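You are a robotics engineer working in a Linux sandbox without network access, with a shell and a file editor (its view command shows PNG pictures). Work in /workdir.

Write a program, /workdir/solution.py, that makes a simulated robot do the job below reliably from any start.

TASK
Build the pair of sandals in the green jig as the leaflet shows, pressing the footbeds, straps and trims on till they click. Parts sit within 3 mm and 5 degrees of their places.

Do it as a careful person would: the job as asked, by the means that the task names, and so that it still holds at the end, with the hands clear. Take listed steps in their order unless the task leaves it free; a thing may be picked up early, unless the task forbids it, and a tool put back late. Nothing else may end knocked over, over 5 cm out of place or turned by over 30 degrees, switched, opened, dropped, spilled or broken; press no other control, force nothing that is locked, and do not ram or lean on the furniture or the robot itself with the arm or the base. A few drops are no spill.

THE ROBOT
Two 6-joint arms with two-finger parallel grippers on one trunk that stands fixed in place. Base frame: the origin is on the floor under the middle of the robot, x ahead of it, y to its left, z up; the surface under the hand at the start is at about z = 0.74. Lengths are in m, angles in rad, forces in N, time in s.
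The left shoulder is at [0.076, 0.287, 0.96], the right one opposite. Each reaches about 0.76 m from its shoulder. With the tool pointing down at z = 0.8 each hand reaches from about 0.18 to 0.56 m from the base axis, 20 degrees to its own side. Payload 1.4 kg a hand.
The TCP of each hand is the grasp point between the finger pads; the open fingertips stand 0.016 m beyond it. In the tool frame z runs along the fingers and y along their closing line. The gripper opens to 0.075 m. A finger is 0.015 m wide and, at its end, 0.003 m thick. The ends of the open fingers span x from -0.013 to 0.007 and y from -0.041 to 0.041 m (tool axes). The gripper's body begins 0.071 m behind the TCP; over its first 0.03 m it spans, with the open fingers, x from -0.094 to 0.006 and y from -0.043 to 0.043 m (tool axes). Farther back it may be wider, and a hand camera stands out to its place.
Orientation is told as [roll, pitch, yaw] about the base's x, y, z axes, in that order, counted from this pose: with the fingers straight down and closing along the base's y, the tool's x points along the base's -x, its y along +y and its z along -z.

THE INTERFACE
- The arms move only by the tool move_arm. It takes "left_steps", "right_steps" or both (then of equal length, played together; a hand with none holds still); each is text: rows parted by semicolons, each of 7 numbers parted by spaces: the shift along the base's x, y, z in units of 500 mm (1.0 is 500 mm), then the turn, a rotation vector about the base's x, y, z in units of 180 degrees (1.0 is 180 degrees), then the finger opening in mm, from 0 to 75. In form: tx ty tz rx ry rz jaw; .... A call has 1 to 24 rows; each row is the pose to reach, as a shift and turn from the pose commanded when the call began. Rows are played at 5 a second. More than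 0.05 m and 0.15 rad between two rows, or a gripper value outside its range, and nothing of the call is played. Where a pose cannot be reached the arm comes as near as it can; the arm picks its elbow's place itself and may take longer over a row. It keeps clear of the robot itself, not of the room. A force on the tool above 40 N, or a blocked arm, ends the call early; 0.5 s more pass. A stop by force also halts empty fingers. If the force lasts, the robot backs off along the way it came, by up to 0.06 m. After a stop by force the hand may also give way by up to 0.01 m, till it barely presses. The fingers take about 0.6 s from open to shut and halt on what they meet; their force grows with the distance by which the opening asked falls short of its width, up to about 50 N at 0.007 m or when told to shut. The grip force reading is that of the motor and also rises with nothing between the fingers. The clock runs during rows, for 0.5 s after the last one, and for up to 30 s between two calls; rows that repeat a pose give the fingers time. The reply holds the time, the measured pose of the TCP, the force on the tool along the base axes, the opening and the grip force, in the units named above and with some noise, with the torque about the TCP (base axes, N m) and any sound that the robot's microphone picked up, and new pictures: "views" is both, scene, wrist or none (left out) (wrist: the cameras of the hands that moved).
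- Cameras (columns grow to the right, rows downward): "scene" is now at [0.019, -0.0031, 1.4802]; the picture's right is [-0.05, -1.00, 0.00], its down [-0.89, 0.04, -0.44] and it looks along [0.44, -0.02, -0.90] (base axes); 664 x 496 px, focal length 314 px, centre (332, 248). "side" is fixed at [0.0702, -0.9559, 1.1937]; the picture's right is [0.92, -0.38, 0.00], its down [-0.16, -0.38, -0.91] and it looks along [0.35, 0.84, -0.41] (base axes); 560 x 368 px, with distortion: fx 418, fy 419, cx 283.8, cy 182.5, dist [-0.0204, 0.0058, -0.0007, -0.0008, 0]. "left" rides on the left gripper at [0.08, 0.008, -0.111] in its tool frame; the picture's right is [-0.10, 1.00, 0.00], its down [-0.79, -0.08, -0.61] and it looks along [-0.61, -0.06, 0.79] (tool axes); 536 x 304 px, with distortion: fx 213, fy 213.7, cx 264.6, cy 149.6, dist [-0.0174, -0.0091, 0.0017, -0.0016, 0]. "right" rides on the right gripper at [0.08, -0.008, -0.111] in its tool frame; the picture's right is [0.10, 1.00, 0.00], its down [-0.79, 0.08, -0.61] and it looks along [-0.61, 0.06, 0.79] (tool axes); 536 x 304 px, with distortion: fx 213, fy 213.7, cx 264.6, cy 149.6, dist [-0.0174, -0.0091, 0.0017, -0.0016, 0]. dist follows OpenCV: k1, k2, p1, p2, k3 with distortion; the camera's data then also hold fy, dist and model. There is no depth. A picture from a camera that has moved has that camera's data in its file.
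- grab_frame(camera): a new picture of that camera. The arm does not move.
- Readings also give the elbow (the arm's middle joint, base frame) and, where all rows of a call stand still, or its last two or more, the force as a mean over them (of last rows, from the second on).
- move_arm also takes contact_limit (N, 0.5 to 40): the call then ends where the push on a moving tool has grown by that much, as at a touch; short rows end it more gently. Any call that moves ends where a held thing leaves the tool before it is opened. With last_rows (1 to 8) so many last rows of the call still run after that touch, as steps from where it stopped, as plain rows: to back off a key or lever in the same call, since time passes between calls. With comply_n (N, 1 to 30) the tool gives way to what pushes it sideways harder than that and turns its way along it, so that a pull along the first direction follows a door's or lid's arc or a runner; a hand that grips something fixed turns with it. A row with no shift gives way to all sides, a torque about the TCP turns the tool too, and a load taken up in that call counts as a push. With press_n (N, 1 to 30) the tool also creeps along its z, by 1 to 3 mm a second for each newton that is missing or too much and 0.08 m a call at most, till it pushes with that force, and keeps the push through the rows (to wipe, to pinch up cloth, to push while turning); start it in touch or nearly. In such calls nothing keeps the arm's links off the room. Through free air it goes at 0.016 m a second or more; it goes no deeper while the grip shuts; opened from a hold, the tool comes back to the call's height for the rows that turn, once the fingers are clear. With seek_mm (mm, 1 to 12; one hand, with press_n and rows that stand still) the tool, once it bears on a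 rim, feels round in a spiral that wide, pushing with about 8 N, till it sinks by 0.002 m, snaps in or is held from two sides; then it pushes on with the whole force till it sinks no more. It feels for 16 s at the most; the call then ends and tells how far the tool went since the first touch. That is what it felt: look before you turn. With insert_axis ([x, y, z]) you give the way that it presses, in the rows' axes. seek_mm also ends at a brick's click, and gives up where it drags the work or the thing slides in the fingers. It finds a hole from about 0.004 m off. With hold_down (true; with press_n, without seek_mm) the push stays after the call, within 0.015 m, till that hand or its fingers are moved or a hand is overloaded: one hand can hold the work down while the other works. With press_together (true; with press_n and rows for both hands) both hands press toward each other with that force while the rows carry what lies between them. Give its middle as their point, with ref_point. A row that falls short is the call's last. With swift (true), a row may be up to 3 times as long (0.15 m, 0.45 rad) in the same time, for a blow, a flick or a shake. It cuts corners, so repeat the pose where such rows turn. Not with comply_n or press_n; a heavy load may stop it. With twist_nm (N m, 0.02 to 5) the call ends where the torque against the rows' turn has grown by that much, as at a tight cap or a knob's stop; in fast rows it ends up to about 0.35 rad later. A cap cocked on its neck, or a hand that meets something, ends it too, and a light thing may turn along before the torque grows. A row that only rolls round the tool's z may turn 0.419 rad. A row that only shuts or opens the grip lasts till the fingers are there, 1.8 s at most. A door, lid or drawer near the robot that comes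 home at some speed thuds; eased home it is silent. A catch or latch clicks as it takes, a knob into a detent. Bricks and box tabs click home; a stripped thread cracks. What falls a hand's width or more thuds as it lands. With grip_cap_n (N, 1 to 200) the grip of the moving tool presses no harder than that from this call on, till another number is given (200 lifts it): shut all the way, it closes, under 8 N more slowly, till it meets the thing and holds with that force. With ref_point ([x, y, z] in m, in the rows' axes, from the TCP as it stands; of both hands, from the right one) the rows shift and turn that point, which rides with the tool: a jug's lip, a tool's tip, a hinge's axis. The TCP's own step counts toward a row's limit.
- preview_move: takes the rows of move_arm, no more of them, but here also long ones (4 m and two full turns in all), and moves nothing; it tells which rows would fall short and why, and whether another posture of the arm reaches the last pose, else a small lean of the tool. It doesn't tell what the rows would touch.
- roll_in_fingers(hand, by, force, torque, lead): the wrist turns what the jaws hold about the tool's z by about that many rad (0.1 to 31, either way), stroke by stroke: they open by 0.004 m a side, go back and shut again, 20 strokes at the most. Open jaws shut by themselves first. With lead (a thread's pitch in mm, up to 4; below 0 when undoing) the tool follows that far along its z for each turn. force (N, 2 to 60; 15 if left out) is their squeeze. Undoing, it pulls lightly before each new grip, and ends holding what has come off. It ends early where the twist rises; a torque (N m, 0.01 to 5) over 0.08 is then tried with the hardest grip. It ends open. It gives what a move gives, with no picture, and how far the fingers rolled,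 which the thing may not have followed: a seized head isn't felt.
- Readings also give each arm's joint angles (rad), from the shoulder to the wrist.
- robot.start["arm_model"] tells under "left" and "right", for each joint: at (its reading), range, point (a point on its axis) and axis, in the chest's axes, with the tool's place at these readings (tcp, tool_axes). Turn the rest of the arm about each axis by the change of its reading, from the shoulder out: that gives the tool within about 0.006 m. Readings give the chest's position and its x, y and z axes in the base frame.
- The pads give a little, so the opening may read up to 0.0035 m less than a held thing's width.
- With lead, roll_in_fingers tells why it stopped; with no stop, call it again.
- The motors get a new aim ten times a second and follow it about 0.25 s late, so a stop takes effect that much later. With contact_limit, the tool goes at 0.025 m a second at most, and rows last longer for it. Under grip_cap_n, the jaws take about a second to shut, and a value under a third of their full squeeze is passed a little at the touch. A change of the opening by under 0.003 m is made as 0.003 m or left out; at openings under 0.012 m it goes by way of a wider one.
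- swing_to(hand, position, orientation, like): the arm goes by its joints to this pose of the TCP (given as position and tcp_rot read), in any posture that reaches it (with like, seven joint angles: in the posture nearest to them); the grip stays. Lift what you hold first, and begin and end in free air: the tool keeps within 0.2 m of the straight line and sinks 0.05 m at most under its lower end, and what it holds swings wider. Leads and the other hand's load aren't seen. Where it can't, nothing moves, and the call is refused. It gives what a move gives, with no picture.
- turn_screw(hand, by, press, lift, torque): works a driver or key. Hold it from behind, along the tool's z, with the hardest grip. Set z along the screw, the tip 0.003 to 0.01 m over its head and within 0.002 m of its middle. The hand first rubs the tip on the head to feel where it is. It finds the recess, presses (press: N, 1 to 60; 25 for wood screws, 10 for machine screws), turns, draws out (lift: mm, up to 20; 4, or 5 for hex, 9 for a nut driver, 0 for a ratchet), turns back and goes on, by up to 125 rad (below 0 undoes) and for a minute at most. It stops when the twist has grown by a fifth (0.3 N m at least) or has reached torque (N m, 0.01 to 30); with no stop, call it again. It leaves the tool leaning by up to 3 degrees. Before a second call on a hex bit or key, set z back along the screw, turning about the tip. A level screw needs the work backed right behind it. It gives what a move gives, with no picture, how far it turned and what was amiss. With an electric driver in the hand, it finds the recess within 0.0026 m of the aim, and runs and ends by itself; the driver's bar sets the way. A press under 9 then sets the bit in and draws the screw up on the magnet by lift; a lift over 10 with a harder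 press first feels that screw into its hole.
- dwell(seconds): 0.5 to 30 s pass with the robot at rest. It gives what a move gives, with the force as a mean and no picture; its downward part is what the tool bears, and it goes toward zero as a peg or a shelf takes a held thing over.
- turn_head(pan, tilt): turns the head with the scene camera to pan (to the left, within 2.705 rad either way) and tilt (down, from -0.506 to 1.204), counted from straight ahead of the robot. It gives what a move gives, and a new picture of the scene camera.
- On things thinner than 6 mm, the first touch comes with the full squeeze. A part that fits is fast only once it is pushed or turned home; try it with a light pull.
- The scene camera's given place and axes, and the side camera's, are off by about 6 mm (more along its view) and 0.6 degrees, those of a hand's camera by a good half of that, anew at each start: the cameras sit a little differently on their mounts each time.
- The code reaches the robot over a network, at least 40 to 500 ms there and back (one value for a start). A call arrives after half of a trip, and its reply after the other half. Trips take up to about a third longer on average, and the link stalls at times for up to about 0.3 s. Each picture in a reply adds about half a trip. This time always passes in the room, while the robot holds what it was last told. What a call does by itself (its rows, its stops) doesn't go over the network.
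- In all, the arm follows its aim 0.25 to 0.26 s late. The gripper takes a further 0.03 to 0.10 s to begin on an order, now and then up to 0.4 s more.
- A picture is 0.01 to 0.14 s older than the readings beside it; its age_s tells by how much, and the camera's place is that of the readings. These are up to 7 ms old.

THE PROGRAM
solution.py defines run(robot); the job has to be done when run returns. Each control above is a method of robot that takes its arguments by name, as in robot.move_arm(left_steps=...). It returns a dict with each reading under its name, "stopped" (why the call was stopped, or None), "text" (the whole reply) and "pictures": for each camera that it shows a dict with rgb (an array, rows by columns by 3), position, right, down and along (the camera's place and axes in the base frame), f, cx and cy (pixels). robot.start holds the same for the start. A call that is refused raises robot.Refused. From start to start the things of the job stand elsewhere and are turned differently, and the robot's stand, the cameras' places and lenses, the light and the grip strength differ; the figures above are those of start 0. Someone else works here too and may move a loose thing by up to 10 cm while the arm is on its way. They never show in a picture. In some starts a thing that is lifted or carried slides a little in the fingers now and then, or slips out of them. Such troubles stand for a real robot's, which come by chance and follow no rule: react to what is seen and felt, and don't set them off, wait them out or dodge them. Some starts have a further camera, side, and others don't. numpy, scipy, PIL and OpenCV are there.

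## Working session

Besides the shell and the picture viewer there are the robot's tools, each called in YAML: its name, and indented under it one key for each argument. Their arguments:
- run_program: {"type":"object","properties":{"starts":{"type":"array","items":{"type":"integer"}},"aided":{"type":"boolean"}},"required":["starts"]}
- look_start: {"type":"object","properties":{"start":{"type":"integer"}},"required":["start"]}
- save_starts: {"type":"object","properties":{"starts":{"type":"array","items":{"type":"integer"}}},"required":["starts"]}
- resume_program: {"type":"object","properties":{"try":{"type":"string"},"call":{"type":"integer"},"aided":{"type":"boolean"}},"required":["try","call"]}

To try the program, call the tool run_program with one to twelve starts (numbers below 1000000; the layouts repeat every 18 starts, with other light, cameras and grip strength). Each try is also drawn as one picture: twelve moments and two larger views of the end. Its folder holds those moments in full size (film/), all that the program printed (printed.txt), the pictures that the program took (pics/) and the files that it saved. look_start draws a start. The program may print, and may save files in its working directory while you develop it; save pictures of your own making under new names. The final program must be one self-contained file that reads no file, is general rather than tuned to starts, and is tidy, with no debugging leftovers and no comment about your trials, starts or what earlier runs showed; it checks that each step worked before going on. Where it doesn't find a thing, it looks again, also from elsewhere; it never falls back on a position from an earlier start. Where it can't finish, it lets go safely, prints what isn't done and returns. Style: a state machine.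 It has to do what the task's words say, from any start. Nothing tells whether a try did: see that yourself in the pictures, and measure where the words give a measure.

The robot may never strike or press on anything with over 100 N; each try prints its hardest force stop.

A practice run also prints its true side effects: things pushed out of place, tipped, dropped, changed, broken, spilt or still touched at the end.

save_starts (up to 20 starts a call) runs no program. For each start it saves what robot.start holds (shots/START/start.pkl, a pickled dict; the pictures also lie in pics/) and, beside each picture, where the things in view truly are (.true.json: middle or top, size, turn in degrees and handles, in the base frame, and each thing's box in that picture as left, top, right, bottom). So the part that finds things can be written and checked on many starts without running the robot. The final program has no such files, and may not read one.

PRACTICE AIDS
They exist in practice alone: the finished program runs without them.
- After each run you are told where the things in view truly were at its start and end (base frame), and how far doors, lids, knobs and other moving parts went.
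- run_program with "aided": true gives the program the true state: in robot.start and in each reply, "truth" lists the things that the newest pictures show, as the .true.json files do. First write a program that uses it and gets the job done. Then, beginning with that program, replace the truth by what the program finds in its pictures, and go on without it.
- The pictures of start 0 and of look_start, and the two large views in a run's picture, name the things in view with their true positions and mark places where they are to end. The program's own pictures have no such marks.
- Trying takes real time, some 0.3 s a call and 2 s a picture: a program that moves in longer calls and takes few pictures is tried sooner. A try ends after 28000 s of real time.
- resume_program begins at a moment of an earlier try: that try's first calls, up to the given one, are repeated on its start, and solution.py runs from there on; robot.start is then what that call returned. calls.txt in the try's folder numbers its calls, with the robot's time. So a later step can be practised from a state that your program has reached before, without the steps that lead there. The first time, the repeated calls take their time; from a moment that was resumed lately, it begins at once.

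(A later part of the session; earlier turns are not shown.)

```bash
cd /workdir && cat src/j_world.py src/h_space.py
```

```text
# ---------------------------------------------------------------- what is known of the bench

STOCK = {(kind, side): 1 for kind in SOLE_HEIGHTS for side in SIDES} | {(kind, 1): 2 for kind in (*STRAPS, *TRIMS)}


@dataclass
class Hold:
    """A part in a hand, with its pose in the tool's frame."""
    arm: Arm
    shape: Shape
    grasp: Grasp
    relative: np.ndarray

    @property
    def pose(self):
        return self.arm.tool @ self.relative

    @property
    def body(self):
        return self.shape, self.pose


class Workplace:
    """The jig, the parts that lie loose, and those that are built in."""

    def __init__(self, arms, picture, jig):
        self.calibration = Calibration(list(arms.values()), jig)
        self.loose, self.built = [], {side: [] for side in SIDES}
        self.outsoles = {side: shift(y=side * SANDAL_SPACING * MM) for side in SIDES}
        self.map_bench(picture)

    def map_bench(self, picture):
        self.bench = Bench(picture)
        self.bench.explain(JIG, self.jig)

    @property
    def jig(self):
        return self.calibration.jig

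    def place_of(self, kind, side):
        return self.jig @ self.outsoles[side] @ seat(kind)

    def sandal(self, side, kinds=None):
        """The parts of a sandal, in the frame of its outsole."""
        return [(shape_of(kind, side), seat(kind)) for kind in kinds or self.built[side]]

    def work(self, frame=SAME, kinds=None, sides=SIDES):
        """The jig with what is built on it."""
        return [(JIG, frame)] + [(shape, frame @ self.outsoles[side] @ placement)
                                 for side in sides for shape, placement in self.sandal(side, kinds)]

    def terrain(self, without=(), kinds=None):
        loose = [part.body for part in self.loose if part not in without]
        return Terrain(self.bench.ground, self.work(self.jig, kinds) + loose)

    def on_jig(self, part):
        return (abs(apply(invert(self.jig), part.centre)[:2]) < (0.135, 0.125)).all()

    def forget(self, part):
        self.loose = [other for other in self.loose if other is not part]

    def due(self, kind, side):
        """How many such parts are still to be built in."""
        return sum(kind not in self.built[one] for one in ([side] if kind in SOLE_HEIGHTS else SIDES))

    def sides_for(self, part):
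        """The sandals that a part may go to; of two like parts, the one more to the left goes to the left."""
        sides = [side for side in ([part.side] if part.kind in SOLE_HEIGHTS else SIDES) if part.kind not in self.built[side]]
        twins = [other for other in self.loose if other.identity == part.identity and other is not part]
        return [1 if part.centre[1] > twins[0].centre[1] else -1] if twins and len(sides) == 2 else sides

    def missing(self):
        return [identity for identity in STOCK
                if sum(part.identity == identity for part in self.loose) < self.due(*identity)]

    def review(self, picture, part):
        """A known part as a picture shows it: found again, gone (None), or unchanged where it can't tell."""
        eye = picture.pose[:3, 3]
        nearer = [other.body for other in self.loose if norm(other.centre - eye) < norm(part.centre - eye)]
        view = picture.without(nearer if self.on_jig(part) else nearer + self.work(self.jig)[1:])
        shown = view.shows(part.points).mean()
        if shown < 0.4 or view.grain(part.centre) > max(1.1 * part.grain, 1.3 * MM):
            return part
        if self.on_jig(part):
            found = hunt(view, [(part.shape, SAME)], part.pose, spread(2, 3), 0.6, self.work(self.jig), 6)
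            return Part(*part.identity, found.pose, 1, view.grain(part.centre)) if found.support > 0.4 else part
        again = examine(view, part, 5)
        if again.score > -0.06 or again.support > 0.7:
            return again
        return part if again.score > -0.15 or again.support > 0.55 or shown < 0.8 else None

    def observe(self, picture, centres, wanted=None):
        """Checks the known loose parts, looks for others around these points, and returns those that it saw."""
        before, due = self.loose, [identity for identity in STOCK if self.due(*identity)]
        known = list(filter(None, [self.review(picture, part) for part in before]))
        found = [part for part in find_parts(picture, wanted or due, centres) if not self.on_jig(part)]
        unsure = [part for part in known if part in before
                  and any(part.identity == new.identity and part.overlaps(new) and new.grain < 1.3 * part.grain for new in found)]
        merged = distinct([part for part in found + known if part not in unsure])
        self.loose = [part for identity in due
                      for part in [part for part in merged if part.identity == identity][:self.due(*identity)]]
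        for part in self.loose:
            self.bench.explain(*part.body)
        return [part for part in self.loose if part not in before]

    def locate(self, arm, picture, others=()):
        """Sets a hand's pose right by how its camera sees the jig; returns whether it did."""
        calibration, arm.local = self.calibration, SAME
        picture.pose = arm.tool @ arm.mount
        before = arm.fingers + [(shape, arm.tool @ relative) for shape, relative in others]
        if sum(sighting[0] is arm for sighting in calibration.sightings) < 2:
            found = hunt(picture, self.work(), self.jig, calibration.doubt(arm) * 1.5, 0.7, before)
        else:
            found = fit([picture], self.work(), self.jig, calibration.doubt(arm) * 3, before, count=700)
        if found.support < 0.5 or found.length < 100:
            return False
        seen = invert(arm.tool) @ found.pose
        calibration.add(arm, picture, found)
        arm.local = self.jig @ invert(seen) @ invert(arm.tool)
        picture.pose = arm.tool @ arm.mount
        return True

    def find_sandal(self, picture, side, others):
        """Follows the little play that a sandal has between the jig's pins."""
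        found = fit([picture], self.sandal(side), self.jig @ self.outsoles[side], spread((1.2, 0.6, 0.01), (0.01, 0.01, 0.4)),
                    self.work(self.jig, sides=[-side]) + others, count=500)
        if found.support > 0.5:
            self.outsoles[side] = invert(self.jig) @ found.pose


class Pilot:
    """Takes the hands through free space."""

    def __init__(self, rig):
        self.rig, self.terrain, self.hold = rig, Terrain(np.full(Terrain.SIZE, TABLE, np.float32), []), None
        self.random = np.random.default_rng(0)
        self.parked = set()

    def shortfall(self, arm, postures):
        """By how much each posture lacks a wide berth."""
        balls, readings = arm.balls(postures), chain(arm.side, postures)[0]
        lacks = [0.015 - stand_gap(carry(readings, GUARDS))]
        other = self.rig.arms[-arm.side]
        near = other.balls(other.joints)
        if self.hold:
            load = carry(self.hold.relative, skin(self.hold.shape, 20 * MM))
            if self.hold.arm is arm:
                load = carry(arm.base @ chain(arm.side, postures + arm.errors[0])[0], load)
                balls = np.concatenate([balls, load], -2)
                lacks.append(0.015 - stand_gap(load, 0.07))
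            else:
                near = np.vstack([near, carry(other.tool, load)])
        if other.side in self.parked:
            near = near[:10]
        return np.maximum(np.max([*lacks, 0.025 - gaps(balls, near), -self.terrain.clearance(balls, 0.014, 0.025)], 0), 0)

    def best_path(self, arm, paths):
        paths = np.array(paths)
        paths[:, 1:-1] = np.clip(paths[:, 1:-1], np.maximum(LOWEST + 0.05, (-9, -9, STRAIGHT_ELBOW + 0.45, -9, -9, -9)),
                                 HIGHEST - 0.05)
        costs = []
        for path in paths:
            lengths = norm(np.diff(path, axis=0) * (1, 1, 1, 0.5, 0.5, 0.3))
            postures = np.vstack([np.linspace(a, b, int(length / 0.04) + 2) for a, b, length in zip(path, path[1:], lengths)])
            lack = self.shortfall(arm, postures)
            costs.append((lengths.sum() + 100 * lack.max() + 10 * lack.sum(), lack.max() - max(lack[0], lack[-1])))
        best = np.argmin(np.array(costs)[:, 0])
        return paths[best], costs[best][1]

    def travel(self, arm, tool):
        arm.local = SAME
        ends, goal = np.array([arm.tool, tool]), arm.joints_for(tool)
        paths = []
        for rise in (0, 0.03, 0.07, 0.12, 0.18):
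            raised = ends.copy()
            raised[:, 2, 3] = np.maximum(ends[:, 2, 3], ends[:, 2, 3].min() + rise)
            first, last = map(arm.joints_for, raised)
            paths.append(np.array([arm.joints, first, (first + last) / 2, last, goal]))
        path, lack = self.best_path(arm, paths)
        for width in (0.4, 0.25, 0.15):
            if lack > 2 * MM:
                detours = self.random.normal(size=(40, 5, 6)) * width * np.array([0, 0.25, 1, 0.25, 0])[:, None]
                path, lack = self.best_path(arm, [path, *paths, *(path + detours)])
        self.parked.discard(arm.side)
        self.rig.sweep(arm, [arm.aim_for(posture) for posture in path[1:]])
        self.rig.arrive(arm)

    def park(self, arm):
        if arm.side not in self.parked:
            self.travel(arm, PARKED[arm.side])
            self.parked.add(arm.side)

    def outlooks(self, arm, points, spare, count=1500):
        """Free poses of a hand over the bench, and which of the points its camera has close in view from each."""
        low, high = (-1.2, 0.18, 0.86, -1.8, -0.45, -0.35), (1.2, 0.5, 1.05, 1.8, 0.8, 0.35)
        tools = np.array([shift(*LINKS[0, :2] * (1, arm.side)) @ turn(z=azimuth) @ shift(radius, 0, height) @ turn(z=yaw)
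                          @ turn(roll, -tilt) @ DOWNWARD
                          for azimuth, radius, height, yaw, tilt, roll in self.random.uniform(low, high, (count, 6))])
        tools = tools[Space(self.rig.arms, self.terrain).cost(arm, tools, WIDEST, spare=spare) < 2.5]
        view, shown = copy.copy(arm.view), []
        for tool in tools:
            view.pose = tool @ arm.mount
            shown.append(view.shows(points, 12) & (norm(points - view.pose[:3, 3]) < 0.36))
        return tools, np.array(shown).reshape(len(tools), len(points))


# ---------------------------------------------------------------- free space

# The robot keeps these balls of its hands (x, y, z, radius) out of the box around its stand.
GUARDS = np.array([(88, 10, -129, 22), (88, -10, -129, 22), (-32, 0, -65, 77), (-75, 26, -76, 49), (-81, -43, -74, 32),
                   (-26, 6, -168, 55)]) * MM
STAND = np.array([(-0.3, -0.421, 0.821), (0.153, 0.421, 0.86)])
PARKED = {side: shift(0.12, 0.6 * side, 1.0) @ turn(z=1.3 * side) @ DOWNWARD for side in SIDES}


def row_of(start, end, radius, count):
    return np.c_[np.linspace(start, end, count), np.full(count, radius)]


def hand_balls(opening):
    """The hand as balls (x, y, z, radius) in the tool's frame, for one or many openings."""
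    finger = np.vstack([row_of((-3.4, 1.5, 14.3), (4.2, 1.5, 14.3), 1.5, 3), row_of((-8, 2, 8), (3.7, 2, 8), 2, 3),
                        row_of((-13, 2.6, 2), (3, 2.6, 2), 2.6, 3), row_of((-19, 3.2, -6), (3, 3.2, -6), 3, 3),
                        row_of((-27, 5, -15), (2, 5, -15), 4, 4), row_of((-34, 7.5, -26), (0, 7.5, -26), 6, 4),
                        row_of((-44, 10, -40), (-2, 10, -40), 8, 4), row_of((-83, 12, -60), (-4, 12, -58), 10, 6)])
    rest = np.vstack([*(row_of((-76, y, -86), (-12, y, -86), 22, 3) for y in (-26, 0, 26)),
                      row_of((-44, 0, -120), (-44, 0, -210), 38, 3), row_of((5, 0, -123), (55, 0, -123), 14, 3),
                      (87, 0, -121, 25)])
    balls = np.vstack([finger, finger * (1, -1, 1, 1), rest]) * MM
    travel = np.outer(np.repeat((0.5, -0.5, 0), (len(finger), len(finger), len(rest))), (0, 1, 0, 0))
    return balls + np.multiply.outer(opening, travel)


def carry(poses, balls):
    """Balls moved by each of many poses."""
    centres = balls[..., :3] @ np.swapaxes(poses[..., :3, :3], -1, -2) + poses[..., None, :3, 3]
    return np.concatenate([centres, np.broadcast_to(balls[..., 3:], (*centres.shape[:-1], 1))], -1)


def link_balls(side, joints):
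    """The upper arm, the forearm and the wrist's motors as balls."""
    _, places, axes = chain(side, joints)
    centres = np.concatenate([np.linspace(places[..., 0, :], places[..., 2, :], 5, axis=-2),
                              np.linspace(places[..., 2, :], places[..., 3, :], 5, axis=-2)[..., 1:, :],
                              places[..., 4:5, :] + 0.045 * axes[..., 4:5, :]], -2)
    return np.concatenate([centres, np.full((*centres.shape[:-1], 1), 0.045)], -1)


def gaps(first, second):
    """The least gap between two sets of balls; either may hold many sets."""
    a, b = first[..., :3], second[..., :3]
    squares = (a * a).sum(-1)[..., None] + (b * b).sum(-1)[..., None, :] - 2 * a @ np.swapaxes(b, -1, -2)
    return (np.sqrt(np.maximum(squares, 0)) - first[..., 3:] - second[..., None, :, 3]).min((-1, -2))


def stand_gap(balls, rim=0.0):
    beyond = np.maximum(STAND[0] - balls[..., :3], balls[..., :3] - STAND[1] - (0, 0, rim))
    return (norm(np.maximum(beyond, 0)) - balls[..., 3]).min(-1)


@functools.cache
def skin(shape, pitch):
    """Points all over a shape, about `pitch` apart, as balls of no size."""
    random, corners = np.random.default_rng(0), shape.points[shape.faces]
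    areas = norm(np.cross(corners[:, 1] - corners[:, 0], corners[:, 2] - corners[:, 0]))
    faces = random.choice(len(areas), int(4 * areas.sum() / pitch ** 2) + 100, p=areas / areas.sum())
    points = np.vstack([shape.points, np.einsum("nk,nkc->nc", random.dirichlet((1, 1, 1), len(faces)), corners[faces])])
    return np.pad(points[np.unique(np.floor(points / pitch), axis=0, return_index=True)[1]], ((0, 0), (0, 1)))


class Terrain:
    """The height of all that stands on the bench, widened by several margins."""

    PITCH, CORNER, SIZE = 2.5 * MM, np.array([0.0, -0.9]), (360, 720)
    MARGINS = np.array([1, 2, 3, 4, 6, 8, 11, 15, 20, 26, 33])

    def __init__(self, ground, bodies):
        heights = ground.copy()
        for shape, placement in bodies:
            corners = apply(placement, shape.points)[shape.faces]
            cells = np.rint((corners[..., :2] - self.CORNER) / self.PITCH * 16).astype(np.int32)[..., ::-1].copy()
            tops = corners[..., 2].max(1)
            layer = np.zeros_like(heights)
            for face in np.argsort(tops):
                cv2.fillConvexPoly(layer, cells[face], tops[face], cv2.LINE_8, 4)
            heights = np.maximum(heights, layer)
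        levels = []
        for step in range(1, self.MARGINS[-1] + 1):
            heights = cv2.dilate(heights, cv2.getStructuringElement(cv2.MORPH_CROSS if step % 2 else 0, (3, 3)))
            if step in self.MARGINS:
                levels.append(heights)
        self.levels = np.array(levels)

    @classmethod
    def cells(cls, points):
        index = np.rint((points[..., :2] - cls.CORNER) / cls.PITCH).astype(int)
        return tuple(np.moveaxis(np.clip(index, 0, np.subtract(cls.SIZE, 1)), -1, 0))

    @classmethod
    def grid(cls):
        cells = np.stack(np.indices(cls.SIZE), -1) * cls.PITCH + cls.CORNER
        return np.dstack([cells, np.full(cls.SIZE, TABLE)])

    def clearance(self, balls, beside, below):
        """How far each set of balls may sink before one comes within these margins of something."""
        wanted = (balls[..., 3] + beside) / self.PITCH - 0.5
        level = np.minimum(np.searchsorted(self.MARGINS, wanted), len(self.MARGINS) - 1)
        return (balls[..., 2] - balls[..., 3] - below - self.levels[(level, *self.cells(balls))]).min(-1)


class Bench:
    """Where the bench is bare, and how tall the strange things on it may be, from the head's picture."""

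    LEAN = 15 * DEG

    def __init__(self, picture):
        self.picture = picture
        colours = logarithm(blur(picture.rgb, 1.5) + 8)
        grid = Terrain.grid()
        pixels = np.clip(np.rint(picture.project(grid)), 0, picture.size - 1).astype(int)
        middle = colours[pixels[120:280, 160:560, 1], pixels[120:280, 160:560, 0]].reshape(-1, 3)
        self.colour = np.median(middle, 0)
        change = colours - self.colour
        bare = (norm(change[..., 1:]) < 0.25) & (abs(change[..., 0] + 0.1) < 0.4)
        bare = ndimage.binary_opening(bare, iterations=3)
        labels = ndimage.label(bare)[0]
        self.strange = (labels != np.bincount(labels[bare]).argmax()).astype(np.uint8)
        outline = cv2.convexHull(np.argwhere(self.strange[pixels[..., 1], pixels[..., 0]] == 0)[:, ::-1].astype(np.int32))
        self.area = cv2.fillConvexPoly(np.zeros(Terrain.SIZE, np.uint8), outline, 1)
        self.inner = cv2.erode(self.area, np.ones((13, 13), np.uint8))
        self.heights = None

    def explain(self, shape, placement):
        """Takes a known thing out of the strange ones."""
        hull = cv2.convexHull(np.rint(self.picture.project(apply(placement, shape.points))).astype(np.int32))
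        cv2.fillConvexPoly(self.strange, hull, 0)
        cv2.polylines(self.strange, [hull], True, 0, 15)
        self.heights = None

    @property
    def ground(self):
        """A strange thing is taken to be as tall as its outline allows, and to lean back like a leaflet."""
        if self.heights is None:
            strange = ndimage.binary_opening(self.strange, iterations=3)
            self.heights = np.full(Terrain.SIZE, TABLE, np.float32)
            cells = np.nonzero(self.inner)
            points = Terrain.grid()[cells]
            for height in TABLE + np.arange(1, 27) * 0.01:
                u, v = np.clip(np.rint(self.picture.project(points)), 0, self.picture.size - 1).astype(int).T
                cells, points = tuple(index[strange[v, u]] for index in cells), points[strange[v, u]]
                self.heights[cells] = points[:, 2] = height
            slope = (Terrain.grid()[..., 0] / np.tan(self.LEAN)).astype(np.float32)
            self.heights = np.minimum.accumulate(self.heights - slope) + slope
        return self.heights


def find_jig(picture):
    """The jig's pose from the green in the head's picture, or None."""
    grid = Terrain.grid()[80:300:2, 240:480:2] + (0, 0, PLATE * MM)
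    red, green, blue = np.moveaxis(picture.sample(picture.project(grid)), -1, 0)
    greenish = ((green > 1.02 * red) & (green > 0.95 * blue) & (green > 50)).astype(np.float32)
    column, row = cv2.minMaxLoc(cv2.blur(greenish, (54, 50), borderType=cv2.BORDER_CONSTANT))[3]
    found = hunt(picture, [(JIG, np.eye(4))], shift(*grid[row, column]), spread((10, 10, 0.01), (0.01, 0.01, 3)), 0.7)
    return shift(*found.pose[:2, 3], TABLE + PLATE * MM) @ turn(z=heading(found.pose)) if found.support > 0.5 else None
```

```bash
cd /workdir && cat src/i_plan.py x/tap.py
```

```text
# ---------------------------------------------------------------- grasps and routes

class Grasp(NamedTuple):
    """A tool pose in a part's frame, and what speaks against it in general and for fitting the part."""
    tool: np.ndarray
    width: float
    opening: float
    cost: float = 0.0
    fitting_cost: float = 0.0

    @property
    def loosened(self):
        return min(self.opening, self.width + 0.014)


def from_above(x, y, tip_height, yaw, tilt):
    """A tool pose with the pads over a point (mm) and the fingertips' lowest edge at a height."""
    tool = turn(z=yaw) @ turn(y=-tilt) @ DOWNWARD @ shift(z=-12.5 * MM)
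    lowest = apply(tool, [(x * MM, 0, FINGER[0, 0] * MM) for x in FINGER[0, 3:]])[:, 2].min()
    return shift(x * MM, y * MM, tip_height * MM - lowest) @ tool


TILTS = np.radians([-22, -10, 0, 10, 20, 29, 37, 44])


def peg_grasps():
    """The rubber outsole is taken by its front peg, so that it keeps its shape."""
    for yaw, tilt in itertools.product(np.radians(range(0, 360, 20)), TILTS):
        yield Grasp(from_above(*PEGS[0], 14, yaw, tilt), 7.6 * MM, 28 * MM)


def sole_grasps(kind, side):
    for (x, y, yaw, cost), end, tilt, opening in itertools.product(
            ((-24, 4, 3, 0), (-63, 1.8, 4, 1.5)), (0, 180), TILTS, (75, 66)):
        tool = from_above(x, side * y, 6 if kind == "cork" else 1, (side * yaw + end) * DEG, tilt)
        yield Grasp(tool, 56 * MM, opening * MM, cost + (75 - opening) / 9)


def strap_grasps(kind):
    """Across both legs, of which only those from above can fit the strap, and pinches on the arch's wall."""
    _, band, _, wide, shoulder, crown = STRAPS[kind]
    width = (2 * wide + WALL) * MM
    for tilt in range(-135, 136, 9):
        if -30 < tilt < 50:
            yield Grasp(from_above(0, 0, max(shoulder - 7, 12.5), 0, tilt * DEG), width, WIDEST)
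        else:
            tool = shift(z=max(shoulder, 19) * MM) @ turn(y=-tilt * DEG) @ DOWNWARD @ shift(2 * MM, 0, -9 * MM)
            yield Grasp(tool, width, WIDEST, 0, np.inf)
    for angle, end, tilt in itertools.product(np.radians([45, 90, 135]), (0, np.pi), (-15, 0, 15, 30, 42)):
        y = np.cos(angle) * (wide - 7.6) + np.sign(np.round(np.cos(angle), 3)) * 7.6
        z = shoulder + np.sin(angle) * (crown - shoulder)
        normal = np.arctan2(np.sin(angle) * (wide - 7.6), np.cos(angle) * (crown - shoulder))
        tool = turn(y=-np.pi / 2) @ from_above(z, y, band / 2 - 8, normal + end, tilt * DEG)
        yield Grasp(tool, WALL * MM, 17 * MM, 0.6 * abs(np.cos(angle)), np.inf)


def trim_grasps(kind):
    sides = {"flower": [(30, 26, 0)], "dome": [(0, 15.6, 0)],
             "buckle": [(0, 33.6, 0), (90, 28.6, 0), (36, 38.2, 2), (-36, 38.2, 2)]}[kind]
    for (yaw, width, cost), tilt in itertools.product(sides, (-45 * DEG, -38 * DEG, -30 * DEG, *TILTS)):
        yield Grasp(from_above(0, 0, 2, yaw * DEG, tilt), width * MM, (width + 16) * MM, cost)


@functools.cache
def grasps_of(kind, side):
    grasps = (peg_grasps() if kind == "outsole" else sole_grasps(kind, side) if kind in SOLE_HEIGHTS
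              else strap_grasps(kind) if kind in STRAPS else trim_grasps(kind))
    body = skin(shape_of(kind, side), 2.5 * MM)
    return [grasp._replace(tool=symmetry @ grasp.tool) for grasp in grasps
            if gaps(carry(grasp.tool, hand_balls(grasp.opening)), body) > 1.5 * MM for symmetry in symmetries(kind)]


def touches_of(kind, side):
    """The nearly shut fingertips on the middle of a part's top; on a strap they straddle its post."""
    top = shape_of(kind, side).points[:, 2].max() / MM - (POST if kind in STRAPS else 0)
    return [Grasp(from_above(0, 0, top, yaw, tilt), 0, (9 if kind in STRAPS else 5) * MM)
            for yaw, tilt in itertools.product(np.radians(range(0, 360, 20)), (*TILTS, 50 * DEG))]


def ramp(value, good, bad):
    """0 up to a good value, 1 at a bad one, and without bound beyond it."""
    share = np.maximum((value - good) / (bad - good), 0)
    return np.where(share > 1, np.inf, share ** 2)


class Space:
    """Rates hand poses by how well an arm reaches them and how freely the hand stands there."""

    HOVER = 0.05
    DEPTHS = FINGER[0, 0] * MM - hand_balls(0)[:, 2]

    def __init__(self, arms, terrain, taboos=()):
        self.arms, self.terrain, self.taboos = arms, terrain, taboos

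    def takings(self, placements, grasps):
        """The cost of each hand's each grasp, for one or many poses of a part."""
        tools, _, openings, costs, _ = map(np.array, zip(*grasps))
        return costs + [self.cost(self.arms[side], placements[..., None, :, :] @ tools, openings) for side in SIDES]

    def cost(self, arm, tools, openings, steepest=52 * DEG, airborne=False, spare=0.0):
        """A hand comes to a pose from above, or along its fingers if the pose is airborne."""
        shape = tools.shape[:-2]
        tools, openings = tools.reshape(-1, 4, 4), np.broadcast_to(openings, shape).ravel()
        costs = 1.5 * ramp(np.arccos(np.clip(-tools[:, 2, 2], -1, 1)), 0, steepest)
        for back, weight in ((0, 2), (self.HOVER, 1)):
            left = np.isfinite(costs)
            poses = tools[left] @ shift(z=-back) if airborne else shift(z=back) @ tools[left]
            joints = arm.rough_joints(poses)
            extra = weight * ramp(leeway(joints), 0.15, 0.02)
            extra += ramp(-arm.side * joints[:, 0], *(0.7, 0.95) if airborne else (1.1, 1.45))
            readings = chain(arm.side, joints[np.isfinite(extra)])[0]
            extra[np.isfinite(extra)] += 2 * ramp(stand_gap(carry(readings, GUARDS)), 0.022 + spare, 0.002 + spare)
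            costs[left] += extra
        left = np.flatnonzero(np.isfinite(costs))
        for chosen in np.array_split(left, len(left) // 5000 + 1):
            balls, margin = carry(tools[chosen], hand_balls(openings[chosen])), 0.05 * self.DEPTHS + spare
            tight = self.terrain.clearance(balls, margin + 2 * MM, margin - 1 * MM)
            margin = margin + 0.07 * self.DEPTHS
            loose = self.terrain.clearance(balls, margin + 6 * MM, margin - 2 * MM)
            costs[chosen] += np.where(tight < 0, np.inf, np.clip(-loose / (6 * MM), 0, 1.5))
        for side, tool in self.taboos:
            near = (norm(tools[:, :3, 3] - tool[:3, 3]) < 0.015) & (norm((tools - tool)[:, :3, :3]).max(1) < 0.12)
            costs += 2.0 * near * (side == arm.side)
        return costs.reshape(shape)


class Pick(NamedTuple):
    """How to get at a part; with a slide, it is only dragged that far along x and y."""
    arm: Arm
    grasp: Grasp
    slide: complex = 0


class Step(NamedTuple):
    """What to do next with a held part: fit it, rest it on the bench, or pass it to the other hand's grasp."""
    action: str
    pose: np.ndarray
    grasp: Grasp = None


class Planner:
    """The cheapest way of a part to its place, by value iteration over holds, rests and handovers."""

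    REST, PASS = 6.0, 7.0

    def __init__(self, space, bench, part, goal, grasps):
        self.arms, self.space, self.bench, self.part, self.grasps = space.arms, space, bench, part, grasps
        self.tools, _, self.openings, self.costs, fitting_costs = map(np.array, zip(*grasps))
        self.goals = goal @ symmetries(part.kind)
        self.fits = {side: self.fitting(arm) + fitting_costs for side, arm in self.arms.items()}
        self.values = {side: fits.min(0) for side, fits in self.fits.items()}
        self.choices = {side: [self.fits[side]] for side in SIDES}

    def fitting(self, arm):
        """Also counts how far the soft wrist would give under the push."""
        tools = self.goals[:, None] @ self.tools
        costs = self.space.cost(arm, tools, [grasp.loosened for grasp in self.grasps], 55 * DEG)
        _, places, axes = chain(arm.side, arm.rough_joints(tools))
        levers = norm(np.cross(axes[..., 3:, :], tools[..., None, :3, 3] - places[..., 3:, :])[..., 2])
        return costs + (levers / (0.2 if self.part.kind in ("outsole", "cork") else 0.09)) ** 2

    def cheapest(self, totals, grasps):
        hand, grasp = np.unravel_index(totals.argmin(), totals.shape)
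        return Pick(self.arms[SIDES[hand]], grasps[grasp]) if np.isfinite(totals.min()) else None

    def best_pick(self):
        """The first hand and grasp of the best way from where the part lies; None where there is no way."""
        takings = self.space.takings(self.part.pose, self.grasps)
        if (takings + [self.values[side] for side in SIDES]).min() > self.REST:
            self.add_detours()
        return self.cheapest(takings + [self.values[side] for side in SIDES], self.grasps)

    def early_pick(self, present):
        """The same for a part that is taken in the present space, and only moved to a better spot."""
        takings = present.takings(self.part.pose, self.grasps)
        if np.isfinite(takings).any():
            self.add_detours()
            takings += [self.choices[side][1].min(0, initial=np.inf) for side in SIDES]
        return self.cheapest(takings, self.grasps)

    def best_push(self):
        return self.cheapest(np.array([self.fits[side][0] for side in SIDES]), self.grasps)

    def best_drag(self):
        """A hand, its touch and a slide along the bench after which the part can be taken."""
        self.add_detours()
        start, touches = self.part.pose, touches_of(self.part.kind, self.part.side)
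        slides = np.array([shift(*end) for length in (0.06, 0.1) for end in circle(length, corners=16)])
        ends = slides @ start
        onward = (self.space.takings(ends, self.grasps) + [self.values[side][None] for side in SIDES]).min((0, 2))
        for share in (0.3, 0.6, 1):
            onward[~self.bare(start + share * (ends - start), 4 * MM)] = np.inf
        totals = self.space.takings(start, touches)[:, None] + self.space.takings(ends, touches) + 2 * onward[:, None]
        best = totals.min((0, 2)).argmin()
        pick = self.cheapest(totals[:, best], touches)
        return pick and pick._replace(slide=complex(*slides[best, :2, 3]))

    def next_step(self, side, only_rest=False):
        """What to do with the part that this hand holds in the last of the grasps; None where there is no way."""
        if only_rest or self.values[side][-1] > self.REST:
            self.add_detours()
        options = [choice[:, -1] for choice in self.choices[side]]
        action = 1 if only_rest else np.argmin([option.min(initial=np.inf) for option in options])
        if not np.isfinite(options[action]).any():
            return None
        place = options[action].argmin()
        if action < 2:
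            return Step("rest", self.spots[place]) if action else Step("fit", self.goals[place])
        taker = (self.in_air[-side][place] + self.costs + self.values[-side] + self.pairs[-1]).argmin()
        return Step("pass", self.air[place], self.grasps[taker])

    def last_resort(self, arm, placement):
        """A tool pose that has the held part, tilted as it is, just over a bare spot."""
        balls = np.vstack([self.footprints(placement), carry(placement @ self.tools[-1], hand_balls(self.openings[-1]))])
        way = shift(*-placement[:2, 3], 3 * MM - (balls[:, 2] - balls[:, 3]).min()) @ placement
        tools = self.free_spots([way], 0.025) @ self.tools[-1]
        costs = self.space.cost(arm, tools, self.openings[-1], 120 * DEG) + 3 * norm(tools[:, :3, 3] - arm.tool[:3, 3])
        return tools[costs.argmin()] if np.isfinite(costs).any() else None

    def add_detours(self):
        if len(self.choices[1]) > 1:
            return
        self.spots, self.air = self.free_spots([stance for stance, _ in stances(self.part.kind)]), self.meeting_poses()
        resting = {side: self.space.cost(arm, self.spots[:, None] @ self.tools, self.openings)
                   for side, arm in self.arms.items()}
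        self.in_air = {side: self.space.cost(arm, self.air[:, None] @ self.tools, self.openings, 95 * DEG, True, 0.02)
                       for side, arm in self.arms.items()}
        self.pairs = self.pair_costs()
        crowding = 1.5 * (self.space.terrain.clearance(self.footprints(self.spots), 0.02, -3 * MM) < 0)
        for _ in range(3):
            onward = np.min([(resting[side] + self.costs + self.values[side]).min(1) for side in SIDES], 0) + crowding
            for side in SIDES:
                taking = self.in_air[-side] + self.costs + self.values[-side]
                passed = np.full(taking.shape, np.inf)
                for taker in np.flatnonzero(np.isfinite(taking).any(0)):
                    rows = np.isfinite(taking[:, taker])
                    passed[rows] = np.minimum(passed[rows], taking[rows, taker, None] + self.pairs[:, taker])
                self.choices[side] = [self.fits[side], self.REST + resting[side] + onward[:, None],
                                      self.PASS + self.in_air[side] + passed]
            self.values = {side: np.vstack(self.choices[side]).min(0) for side in SIDES}

    def footprints(self, placements):
        return carry(placements, skin(self.part.shape, 14 * MM))

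    def bare(self, placements, margin):
        """Whether the part would lie on the bench there, clear of all else."""
        balls = self.footprints(placements)
        return (self.space.terrain.clearance(balls, margin, -3 * MM) > 0) & self.bench.inner[Terrain.cells(balls)].all(1)

    def free_spots(self, ways, margin=9 * MM, count=700):
        """Poses in which the part may be set down in one of these ways."""
        random = np.random.default_rng(0)
        spots = np.tile(np.eye(4), (12000, 1, 1))
        spots[:, :3, :3] = Rotation.from_euler("z", random.uniform(0, 2 * np.pi, len(spots))).as_matrix()
        spots[:, :3, 3] = random.uniform((0.2, -0.55, TABLE), (0.62, 0.55, TABLE), (len(spots), 3))
        spots = spots @ np.array(ways)[random.integers(len(ways), size=len(spots))]
        return spots[self.bare(spots, margin)][:count]

    def meeting_poses(self, count=2500):
        """Poses in the air at which the part may change hands."""
        if self.part.kind not in (*STRAPS, "cork", "footbed"):
            return np.zeros((0, 4, 4))
        random = np.random.default_rng(0)
        poses = np.tile(np.eye(4), (count, 1, 1))
        poses[:, :3, :3] = Rotation.random(count, rng=random).as_matrix()
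        poses[:, :3, 3] = random.uniform((0.28, -0.15, 0.84), (0.48, 0.15, 0.96), (count, 3))
        return poses[self.space.terrain.clearance(self.footprints(poses), 0.02, 0.03) > 0]

    def pair_costs(self):
        """For each giving grasp (rows) and taking grasp, by the gap between the two hands."""
        costs = np.full((len(self.tools),) * 2, np.inf)
        if len(self.air):
            takers = carry(self.tools, hand_balls(self.openings))
            for row, giver in enumerate(carry(self.tools, hand_balls(self.openings))):
                costs[row] = 3 * ramp(gaps(giver, takers), 0.014, 0.005)
        return costs

# ---- development wrapper: logs every call, traces states, can replay a log
import pickle,time,os,traceback
np.set_printoptions(precision=1,suppress=True,linewidth=200)
class Tap:
    def __init__(s,robot,folder=None,upto=None):
        s.r=robot;s.Refused=getattr(robot,'Refused',ZeroDivisionError);s.folder=folder
        s.old=pickle.load(open(folder+'/log.pkl','rb'))[:None if upto is None else upto+1] if folder else []
        s.log=[];s.start=s.keep('start',{},s.load(0) if folder else robot.start);s.clock=0
    def load(s,k):
        o=dict(s.old[k]['o'])
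        o['pictures']={c:dict(p,rgb=cv2.imdecode(p['rgb'],1)) for c,p in o.get('pictures',{}).items()}
        return o
    def keep(s,n,a,o):
        q=dict(o);q['pictures']={c:dict(p,rgb=cv2.imencode('.png',np.asarray(p['rgb']))[1]) for c,p in (o.get('pictures') or {}).items()}
        s.log.append(dict(n=n,a=a,o=q));s.clock=o.get('clock',getattr(s,'clock',0));return o
    def __getattr__(s,n):
        def f(**a):
            k=len(s.log)
            if k<len(s.old):
                if s.old[k]['n']!=n: raise SystemExit('replay diverges at %d: %s, was %s'%(k,n,s.old[k]['n']))
                return s.keep(n,a,s.load(k))
            if s.r is None: raise SystemExit('log ends')
            return s.keep(n,a,getattr(s.r,n)(**a))
        return f
    def save(s): pickle.dump(s.log,open('log.pkl','wb'))
STATES='survey calibrate search choose approach take inspect rest hand_over align insert press release verify recover finish push drag'.split()
def trace(job,tap,out):
    def say(*a): print('%4d %4.0fs'%(len(tap.log)-1,tap.clock),*a,file=out,flush=True)
    job.say=say
    def wrap(name,f):
        def g():
            t=time.process_time()
            try: return f()
            except Trouble as e: say('!!',name,e);raise
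            finally:
                x=''
                if name in('survey','calibrate','search') and job.place: x='missing '+' '.join(k for k,s in job.place.missing())
                if name=='choose' and job.pick: x=('EARLY ' if job.early else '')+'%s side %d arm %d at %s tilt %.0f'%(job.part.kind,job.side,job.arm.side,job.part.centre*1000,np.degrees(np.arccos(np.clip(-(job.part.pose@job.pick.grasp.tool)[2,2],-1,1))))
                if name=='inspect' and job.hold and job.step: x='%s w=%.1f'%(job.step.action,job.hold.arm.opening*1000)
                if name=='verify': x='%s'%(misfit(job.part.kind,job.goal,job.part.pose)*1000)
                if name in('insert','press','push'): x='snaps %d'%(job.rig.snaps-job.snaps)
                say(name,x,'cpu %.0f'%(time.process_time()-t))
        return g
    for name in STATES:
        if hasattr(job,name): setattr(job,name,wrap(name,getattr(job,name)))
    def spy(obj,name,fmt):
        f=getattr(obj,name)
        def g(*a,**k):
            r=f(*a,**k);say('   ',name,fmt(r,*a));return r
        setattr(obj,name,g)
    spy(job,'measure',lambda r:r*1000)
    spy(job.rig,'bear_down',lambda r,arm,T,F,*a:'%s snaps %d %s f %s'%(F,job.snapped,offset(T,arm.tool)*1000,arm.force))
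    spy(job,'lower',lambda r,arm,T:offset(T,arm.tool)*1000)
    global fit
    plain=fit
    def seen(pictures,bodies,frame,doubt,*a,**k):
        r=plain(pictures,bodies,frame,doubt,*a,**k);import sys;who=sys._getframe(1).f_code.co_name
        if who=='hunt': who='' if sys._getframe(1).f_lineno<hunt.__code__.co_firstlineno+10 else sys._getframe(2).f_code.co_name
        if who not in('','examine'):
            say('    fit',who,'%.2f %d'%(r.support,r.length),to_vector(invert(frame)@r.pose)*1000)
            if HOOK: HOOK(len(tap.log)-1,who,pictures[0],bodies,r,a[0] if a else ())
        return r
    fit=seen
HOOK=None;REPLAY=(None,None);STOP=None
def run(robot):
    tap=Tap(robot,*REPLAY);job=Assembly(tap);trace(job,tap,open('trace.txt','w'))
    if STOP:
        choose=job.choose;job.choose=lambda:job.finish if STOP(job) else choose()
    try: job.run()
    finally: tap.save()
```

```bash
cd /workdir && cat x/ba.py x/lay.py x/f4.py x/f1.py x/f2.py x/dump.py; cat /tmp/d11.txt | tail -3; ls runs/027*/
```

```text
from lay import *
import sys
np.set_printoptions(precision=2,suppress=True,linewidth=170)
P0=dict(sole=(SOLE.ravel(),1.),cork_grow=([0,0,0],.5),bed_grow=([0,0,0],.5),heights=([9,20,10.5],.5),pegs=([49,0,-84.4,0],.7),peg=([3.8,33.5,2.8,35,4.5],.5),
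 plate=([134.8,124.8,8],1.),line=([.75,-.4,1.004,SANDAL_SPACING,0,.05],[.5,.5,.01,1,.5,.5]),pins=(np.ravel(PINS),1.),pin=([4,3,2.2,6],1.),screw=([4,123,113,1],1.),
 slots=([71.9,26.1,-51.5,30.1,26.8,19.6,.6,2.1],.5),
 toe=([24,30.1,30.8,16.5,35.6,3,7.6,7.6,2.2,4.8],.7),instep=([26,26.8,30.1,24.8,51.5,3,7.6,7.6,2.2,4.8],.7),ankle=([22,19.6,29.7,34,69.6,3,7.6,7.6,2.2,4.8],.7))
IDX={};n=0
for k,(v,s) in P0.items(): IDX[k]=slice(n,n+len(v));n+=len(v)
p0=np.concatenate([np.array(v,float) for v,s in P0.values()]);sp=np.concatenate([np.broadcast_to(s,len(v)) for v,s in P0.values()]).astype(float)
def make(p,kind,side):
    g={k:p[s] for k,s in IDX.items()};S=g['sole'].reshape(-1,2);pegs=g['pegs'].reshape(2,2)
    if kind=='jig':
        a,b,t=g['plate'];pieces=[prism(rectangle(-a,a,-b,b),-t,0,'jig')];o,i,sc,spc,dx,h=g['line'];r,h1,r2,h2=g['pin'];sr,sx,sy,sh=g['screw']
        for sd in SIDES:
            ol=S*sc+(dx,spc);pieces+=[mark(border(ol,o,True)*(1,sd),h,'line'),mark(border(ol,i,True)*(1,sd),h+.05,'jig')]
            pieces+=[turned_solid([(r,0),(r,h1),(r2,h2)],(x,(y+SANDAL_SPACING)*sd),'brass',10) for x,y in g['pins'].reshape(-1,2)]
            pieces+=[mark(circle(sr,(sx*e,sy*sd),8),sh,'line') for e in SIDES]
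        return pieces
    if kind in SOLE_HEIGHTS:
        h=g['heights'][KINDS.index(kind)];gr={'outsole':(0,0,0),'cork':g['cork_grow'],'footbed':g['bed_grow']}[kind];r,h1,r2,h2,rh=g['peg']
        pieces=[loft([level((border(S,w,True)+(gr[2],0))*(1,side),z) for w,z in((gr[0],0),(gr[1],h))],kind)]
        if kind=='outsole': pieces+=[turned_solid([(r,h),(r,h1),(r2,h2)],q*(1,side),kind,8) for q in pegs]
        elif kind=='cork': pieces+=[mark(circle(rh,q*(1,side)),h,'hole') for q in pegs]
        else:
            s=g['slots']
            for j,st in enumerate(STRAPS.values()):
                for leg in SIDES: pieces.append(mark(rectangle(-s[6]-st.band/2,s[6]+st.band/2,-s[7],s[7])+(s[j],leg*s[3+j]),h,'hole'))
        return pieces
    band,tab,wide,shoulder,crown,wall,knee,flat,pr,ph=g[kind]
    angles=np.linspace(0,np.pi/2,6);arch=np.c_[flat+(wide-flat)*np.cos(angles),shoulder+(crown-shoulder)*np.sin(angles)]
    half=np.vstack([[(tab,0),(tab,2),(tab,knee)],arch]);line=np.vstack([half,half[::-1]*(-1,1)]);taper=np.r_[.4,np.ones(len(line)-2),.4]
    outer,inner=border(line,taper*wall/2),border(line,-taper*wall/2)
    rings=[[(-x,*a),(x,*a),(x,*b),(-x,*b)] for x,a,b in zip(band/2-1+taper,outer,inner)];top=crown+wall/2
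    return [loft(rings,kind),prism(circle(pr,corners=8),top,top+ph,'brass')]
def pts(p,k,sd): return np.vstack([q[0] for q in make(p,k,sd)])
JIGS={'3':(.45,.02),'7':(.5,-.08),'11':(.55,-.03)}
def items(run,keep):
    J=shift(*JIGS[run.split('start')[1]],.748);out=[];F=fits(run)
    for i,d in enumerate(F):
        if d.who!='locate' or d.support<.7 or not d.truth or not keep(d): continue
        P=d.picture;G=J@invert(d.pose);P.pose=G@P.pose;B=[dict(k='jig',sd=1,T=J,T0=J,D=spread(.02,.005))];others=[(s,G@T) for s,T in d.others if s in FINGERS.values()]
        held=[e for e in F[i:i+3] if e.call==d.call and e.who=='find_in_hand']
        for t in d.truth:
            k,sd,T=true_part(t)
            if k in TRIMS: others.append((shape_of(k,1),T));continue
            inhand=held and held[0].kind==k and norm(T[:3,3]-(G@held[0].pose)[:3,3])<.01
            z=t['foot_top_z'][0];rest=t['tilt'] in(0,90) and (z==.74 or k=='outsole' and z==.748)
            if rest: T[2,3]+=z-apply(T,shape_of(k,sd if k in SOLE_HEIGHTS else 1).points)[:,2].min()
            if t['tilt']>3 and not rest and not inhand: continue
            D=upright_spread(T,(.3,.3,.05 if rest else .3),(.01,.01,.3) if rest else (1,1,.3) if inhand else (.1,.1,.3))
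            if inhand: T=pose((G@held[0].pose)[:3,:3],T[:3,3]);D=upright_spread(T,.4,1)
            B.append(dict(k=k,sd=sd if k in SOLE_HEIGHTS else 1,T=T,T0=T,D=D))
        out.append(dict(P=P,B=B,others=others,name='%s:%d'%(run[-2:],d.call),cam=(run,d.arm),C0=P.pose.copy()))
    return out
def adjust(I,p,iters,free=None):
    s=sp.copy()
    for k in IDX:
        if free is not None and k not in free: s[IDX[k]]=1e-4
    pri=np.where(s<1e-3,p,p0);n=len(p)
    for it in range(iters):
        H=np.diag(1/s**2);g=(pri-p)/s**2;cache={};back=[];stat={}
        def shape(k,sd):
            if (k,sd) not in cache:
                S=Shape(make(p,k,sd));dP=np.zeros((len(S.points),3,n))
                for i in range(n):
                    name=[q for q,sl in IDX.items() if sl.start<=i<sl.stop][0]
                    if s[i]>1e-3 and (name==k if name in STRAPS or k in STRAPS else True): dP[...,i]=(pts(p+np.eye(n)[i]*.001,k,sd)-S.points)/.001
                cache[k,sd]=S,dP
            return cache[k,sd]
        for item in I:
            P,B=item['P'],item['B'];c=Contour(P,[(shape(b['k'],b['sd'])[0],b['T']) for b in B],item['others'],2500);wd=max(.5,1.6-.3*it);c.search(4)
            m=6*len(B)+6;A=np.zeros((len(c.local),m));Bm=np.zeros((len(c.local),n));A[:,:6]=-c.motion(P.pose);who=c.source[:,0].astype(int)
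            Haa=np.zeros((m,m));ga=np.zeros(m);Di=np.linalg.inv(spread(5,1.5));Haa[:6,:6]=Di@Di;ga[:6]=-Di@Di@to_vector(invert(item['C0'])@P.pose)
            for j,b in enumerate(B):
                sel=who==j;sl=slice(6+6*j,12+6*j);Di=np.linalg.inv(b['D']);Haa[sl,sl]=Di.T@Di;ga[sl]=-Di.T@Di@to_vector(invert(b['T0'])@b['T'])
                if sel.any():
                    M=c.motion(b['T'])[sel];A[sel,sl]=M;dP=shape(b['k'],b['sd'])[1];u,v=c.source[sel,1].astype(int),c.source[sel,2].astype(int);sh=c.source[sel,3][:,None,None]
                    Bm[sel]=np.einsum('nk,nkp->np',M[:,:3],dP[u]*(1-sh)+dP[v]*sh)
            cl=c.rating/(1+(c.found/wd)**2)**2;j=cl.argmax(1);i=np.arange(len(j));r=c.found[i,j];w=cl[i,j]*c.worth*min(c.pitch,5)/5/.5**2*(c.local[:,2]<.4)
            for j,b in enumerate(B):
                a=stat.setdefault(b['k'],np.zeros(3));sel=who==j;a+=((w*r*r)[sel].sum(),w[sel].sum(),(c.worth*min(c.pitch,5)/5/.25*(c.local[:,2]<.4))[sel].sum())
            Haa+=A.T@(A*w[:,None]);Hab=A.T@(Bm*w[:,None]);ga+=A.T@(w*r);K=np.linalg.inv(Haa)
            H=H+Bm.T@(Bm*w[:,None])-Hab.T@K@Hab;g=g+Bm.T@(w*r)-Hab.T@K@ga;back.append((item,K,ga,Hab));item['res']=(c.pixels,c.normal,r,w)
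        d=np.linalg.solve(H,g);p=p+d
        for item,K,ga,Hab in back:
            x=K@(ga-Hab@d);item['P'].pose=item['P'].pose@from_vector(x[:6])
            for j,b in enumerate(item['B']): b['T']=b['T']@from_vector(x[6+6*j:12+6*j])
        print(it,' '.join('%s %.2f/%.2f'%(k,np.sqrt(a[0]/a[1]),a[1]/a[2]) for k,a in stat.items() if a[1]),flush=True)
    return p
if __name__=='__main__':
    I=items('027_start3',lambda d:d.call<105 or d.call%5==0 and d.call<600)+items('027_start7',lambda d:d.call<145)
    print(len(I));p=adjust(I,p0,3,());p=adjust(I,p,8)
    for k,sl in IDX.items(): print(k,p[sl].round(2).tolist())
    pickle.dump((p,[(i['name'],i['cam'],i['P'].pose,i['res'],[(b['k'],to_vector(invert(b['T0'])@b['T'])) for b in i['B']]) for i in I]),open('/tmp/ba.pkl','wb'))
import sys;sys.path.insert(0,'/workdir')
from core import *
import core,json,glob,pickle,time
exec(open('/workdir/x/dev.py').read())
def layout(s):
    seen=[]
    for f in sorted(glob.glob(f'/workdir/shots/{s}/pics/*.true.json')):
        for t in json.load(open(f))['things']:
            if not any(t['centre']==u['centre'] for u in seen): seen.append(t)
    out=[]
    for t in seen:
        try: k,sd,T=true_part(t)
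        except Exception: continue
        if k in KINDS: out.append(Part(k,sd if k in SOLE_HEIGHTS else 1,T))
    return out
def start(s): return pickle.load(open(f'/workdir/shots/{s}/start.pkl','rb'))
WANT=[(k,sd) for k in KINDS for sd in (SIDES if k in SOLE_HEIGHTS else (1,))]
def obs(folder):
    out=[]
    for d in pickle.load(open('/workdir/runs/%s/obs.pkl'%folder,'rb')):
        P=Picture.__new__(Picture);P.rgb=d['rgb'].astype(np.float32);P.size=np.array(P.rgb.shape[1::-1])
        for k in('pose','focal','centre','lens','blocked','call','centres','jig','truth'): setattr(P,k,d[k])
        out.append(P)
    return out
def sheet(ims,cols,dst='/workdir/v/a.png'):
    h=max(i.shape[0] for i in ims);w=max(i.shape[1] for i in ims)
    W=np.zeros((h*((len(ims)+cols-1)//cols),w*min(cols,len(ims)),3),np.uint8)
    for k,i in enumerate(ims): W[k//cols*h:k//cols*h+i.shape[0],k%cols*w:k%cols*w+i.shape[1]]=i
    cv2.imwrite(dst,W[...,::-1])
def label(im,t):
    im=np.ascontiguousarray(im);cv2.putText(im,t,(3,13),0,.42,(0,0,0),3);cv2.putText(im,t,(3,13),0,.42,(255,255,0),1);return im
def fits(run):
    log=pickle.load(open('/workdir/runs/%s/log.pkl'%run,'rb'));out=pickle.load(open('/workdir/runs/%s/fits.pkl'%run,'rb'))
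    sh=lambda n:JIG if n=='jig' else FINGERS[n[1]] if n[0]=='finger' else shape_of(n[0],n[1] if n[0] in SOLE_HEIGHTS else 1)
    class D(dict):
        __getattr__=dict.__getitem__
        @property
        def picture(d):
            P=Picture.__new__(Picture);P.__dict__.update(d['P']);P.rgb=cv2.imdecode(list(log[d.call]['o']['pictures'].values())[0]['rgb'],1).astype(np.float32)
            P.blocked=np.unpackbits(P.blocked)[:P.size.prod()].reshape(P.size[::-1]);return P
        @property
        def placed(d): return [(s,d.pose@T) for s,T in d.bodies]
        def true(d,kind,near):
            c=[true_part(t)[2] for t in d.truth or [] if true_part(t)[0]==kind];return min(c,key=lambda T:norm(T[:3,3]-near[:3,3])) if c else None
    out=[D(d) for d in out]
    for d in out:
        for k in('bodies','others'): d[k]=[(sh(n),T) for n,T in d[k]]
    return out
from lay import *
for run,J in(('027_start3',shift(.45,.02,.748)),('027_start7',shift(.5,-.08,.748))):
    F=fits(run);print(run)
    for i,d in enumerate(F):
        if d.who=='locate' and d.kind in ('cork','footbed','outsole') and (d.call in(57,61,86,102,144,162,204,219,248,264,272,291,304,324) if run[-1]=='3' else d.call in(68,84,117,135,143,171,223,251,267)):
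            e=[e for e in F[i:i+3] if e.call==d.call and e.who in('find_in_place','find_in_hand')][0]
            P=d.picture;rel=invert(e.picture.pose)@e.pose;T=e.true(e.kind,e.pose);out=[]
            for name,bodies,doubt in(('as run',None,0),('wide',d.bodies,spread(5,1.5)),('jig only',d.bodies[:1],spread(5,1.5))):
                if bodies is None: pose_,sup,sd=d.pose,d.support,0
                else:
                    f=fit([P],bodies,d.pose,doubt,d.others+[(s,d.pose@t) for s,t in d.bodies[len(bodies):]],count=900,rounds=4);pose_,sup,sd=f.pose,f.support,norm(f.doubt[0])*1000
                est=(invert(pose_)@P.pose@rel)[:3,3];out.append('%s %.2f sd %.1f %s'%(name,sup,sd,(est-(invert(J)@T)[:3,3])*1000))
            print(d.call,d.kind,d.side,d.arm,' | '.join(out))
from lay import *
for run,J in(('027_start3',shift(.45,.02,.748)),('027_start7',shift(.5,-.08,.748))):
    F=fits(run);print(run);last=None
    for d in F:
        if d.who in('find_in_place','find_in_hand') and d.kind in SOLE_HEIGHTS and d.call<(335 if run[-1]=='3' else 300):
            T=d.true(d.kind,d.pose)
            if T is None or abs(T[:2,3]-J[:2,3]).max()>.08: continue
            est=to_vector(invert(d.jig)@d.pose)*1000;tr=to_vector(invert(J)@T)*1000
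            O=d.true('outsole',d.pose);eo=to_vector(d.outsoles[d.side])*1000
            if d.who=='find_in_place' or d.call%3==0: print(d.call,d.who[8:],d.kind,d.side,'arm',d.arm,'sup %.2f'%d.support,'err',(est-tr)[[0,1,2]],'| outsole err',(eo-to_vector(invert(J)@O)*1000)[:2] if O is not None else '')
from lay import *
import sys
ims=[]
for run,calls in((r.split(':')[0],r.split(':')[1].split(',')) for r in sys.argv[3:]):
    F=fits(run)
    for c in calls:
        d=[d for d in F if d.call==int(c)][-1];P=d.picture
        im=draw(P,d.placed,eval(sys.argv[1]),float(sys.argv[2]),d.others);ims.append(label(im,'%s %s %s %.2f'%(run[-2:],c,d.who,d.support)))
sheet(ims,2 if ims[0].shape[1]>480 else 4)
# dump.py run upto : replays, stores every traced fit with its picture, bodies and truth in runs/RUN/fits.pkl
import sys,pickle,os,numpy as np,cv2
from rp import *
run,upto=sys.argv[1],int(sys.argv[2]);out=[]
def hook(job,tap,S):
    S.trace(job,tap,open('/dev/null','w'))
    names={id(S.JIG):'jig',**{id(v):('finger',k) for k,v in S.FINGERS.items()},**{id(S.shape_of(k,sd)):(k,sd) for k in S.KINDS for sd in S.SIDES}}
    def H(call,who,P,bodies,r,others):
        out.append(dict(call=call,who=who,P={k:(v.astype(np.uint8) if k=='rgb' else v) for k,v in P.__dict__.items()},bodies=[(names[id(s)],T) for s,T in bodies],others=[(names[id(s)],T) for s,T in others],
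            pose=r.pose,support=r.support,truth=tap.log[call]['o'].get('truth'),jig=job.place.jig if job.place else None,outsoles=dict(job.place.outsoles) if job.place else None,
            kind=job.part.kind if job.part else None,side=job.side,tool=job.arm.tool if job.arm else None,arm=job.arm.side if job.arm else None))
    S.HOOK=H
replay(run,upto,hook)
for d in out: d['P']['rgb']=None;d['P']['blocked']=np.packbits(d['P']['blocked'])
pickle.dump(out,open('/workdir/runs/%s/fits.pkl'%run,'wb'))
runs/027_start11/:
calls.txt
film
film.png
log.pkl
pics
printed.txt
solution.py
trace.txt

runs/027_start12/:
calls.txt
film
film.png
log.pkl
pics
printed.txt
solution.py
trace.txt

runs/027_start3/:
calls.txt
film
film.png
fits.pkl
log.pkl
pics
printed.txt
solution.py
trace.txt

runs/027_start7/:
calls.txt
film
film.png
fits.pkl
log.pkl
pics
printed.txt
solution.py
trace.txt
```

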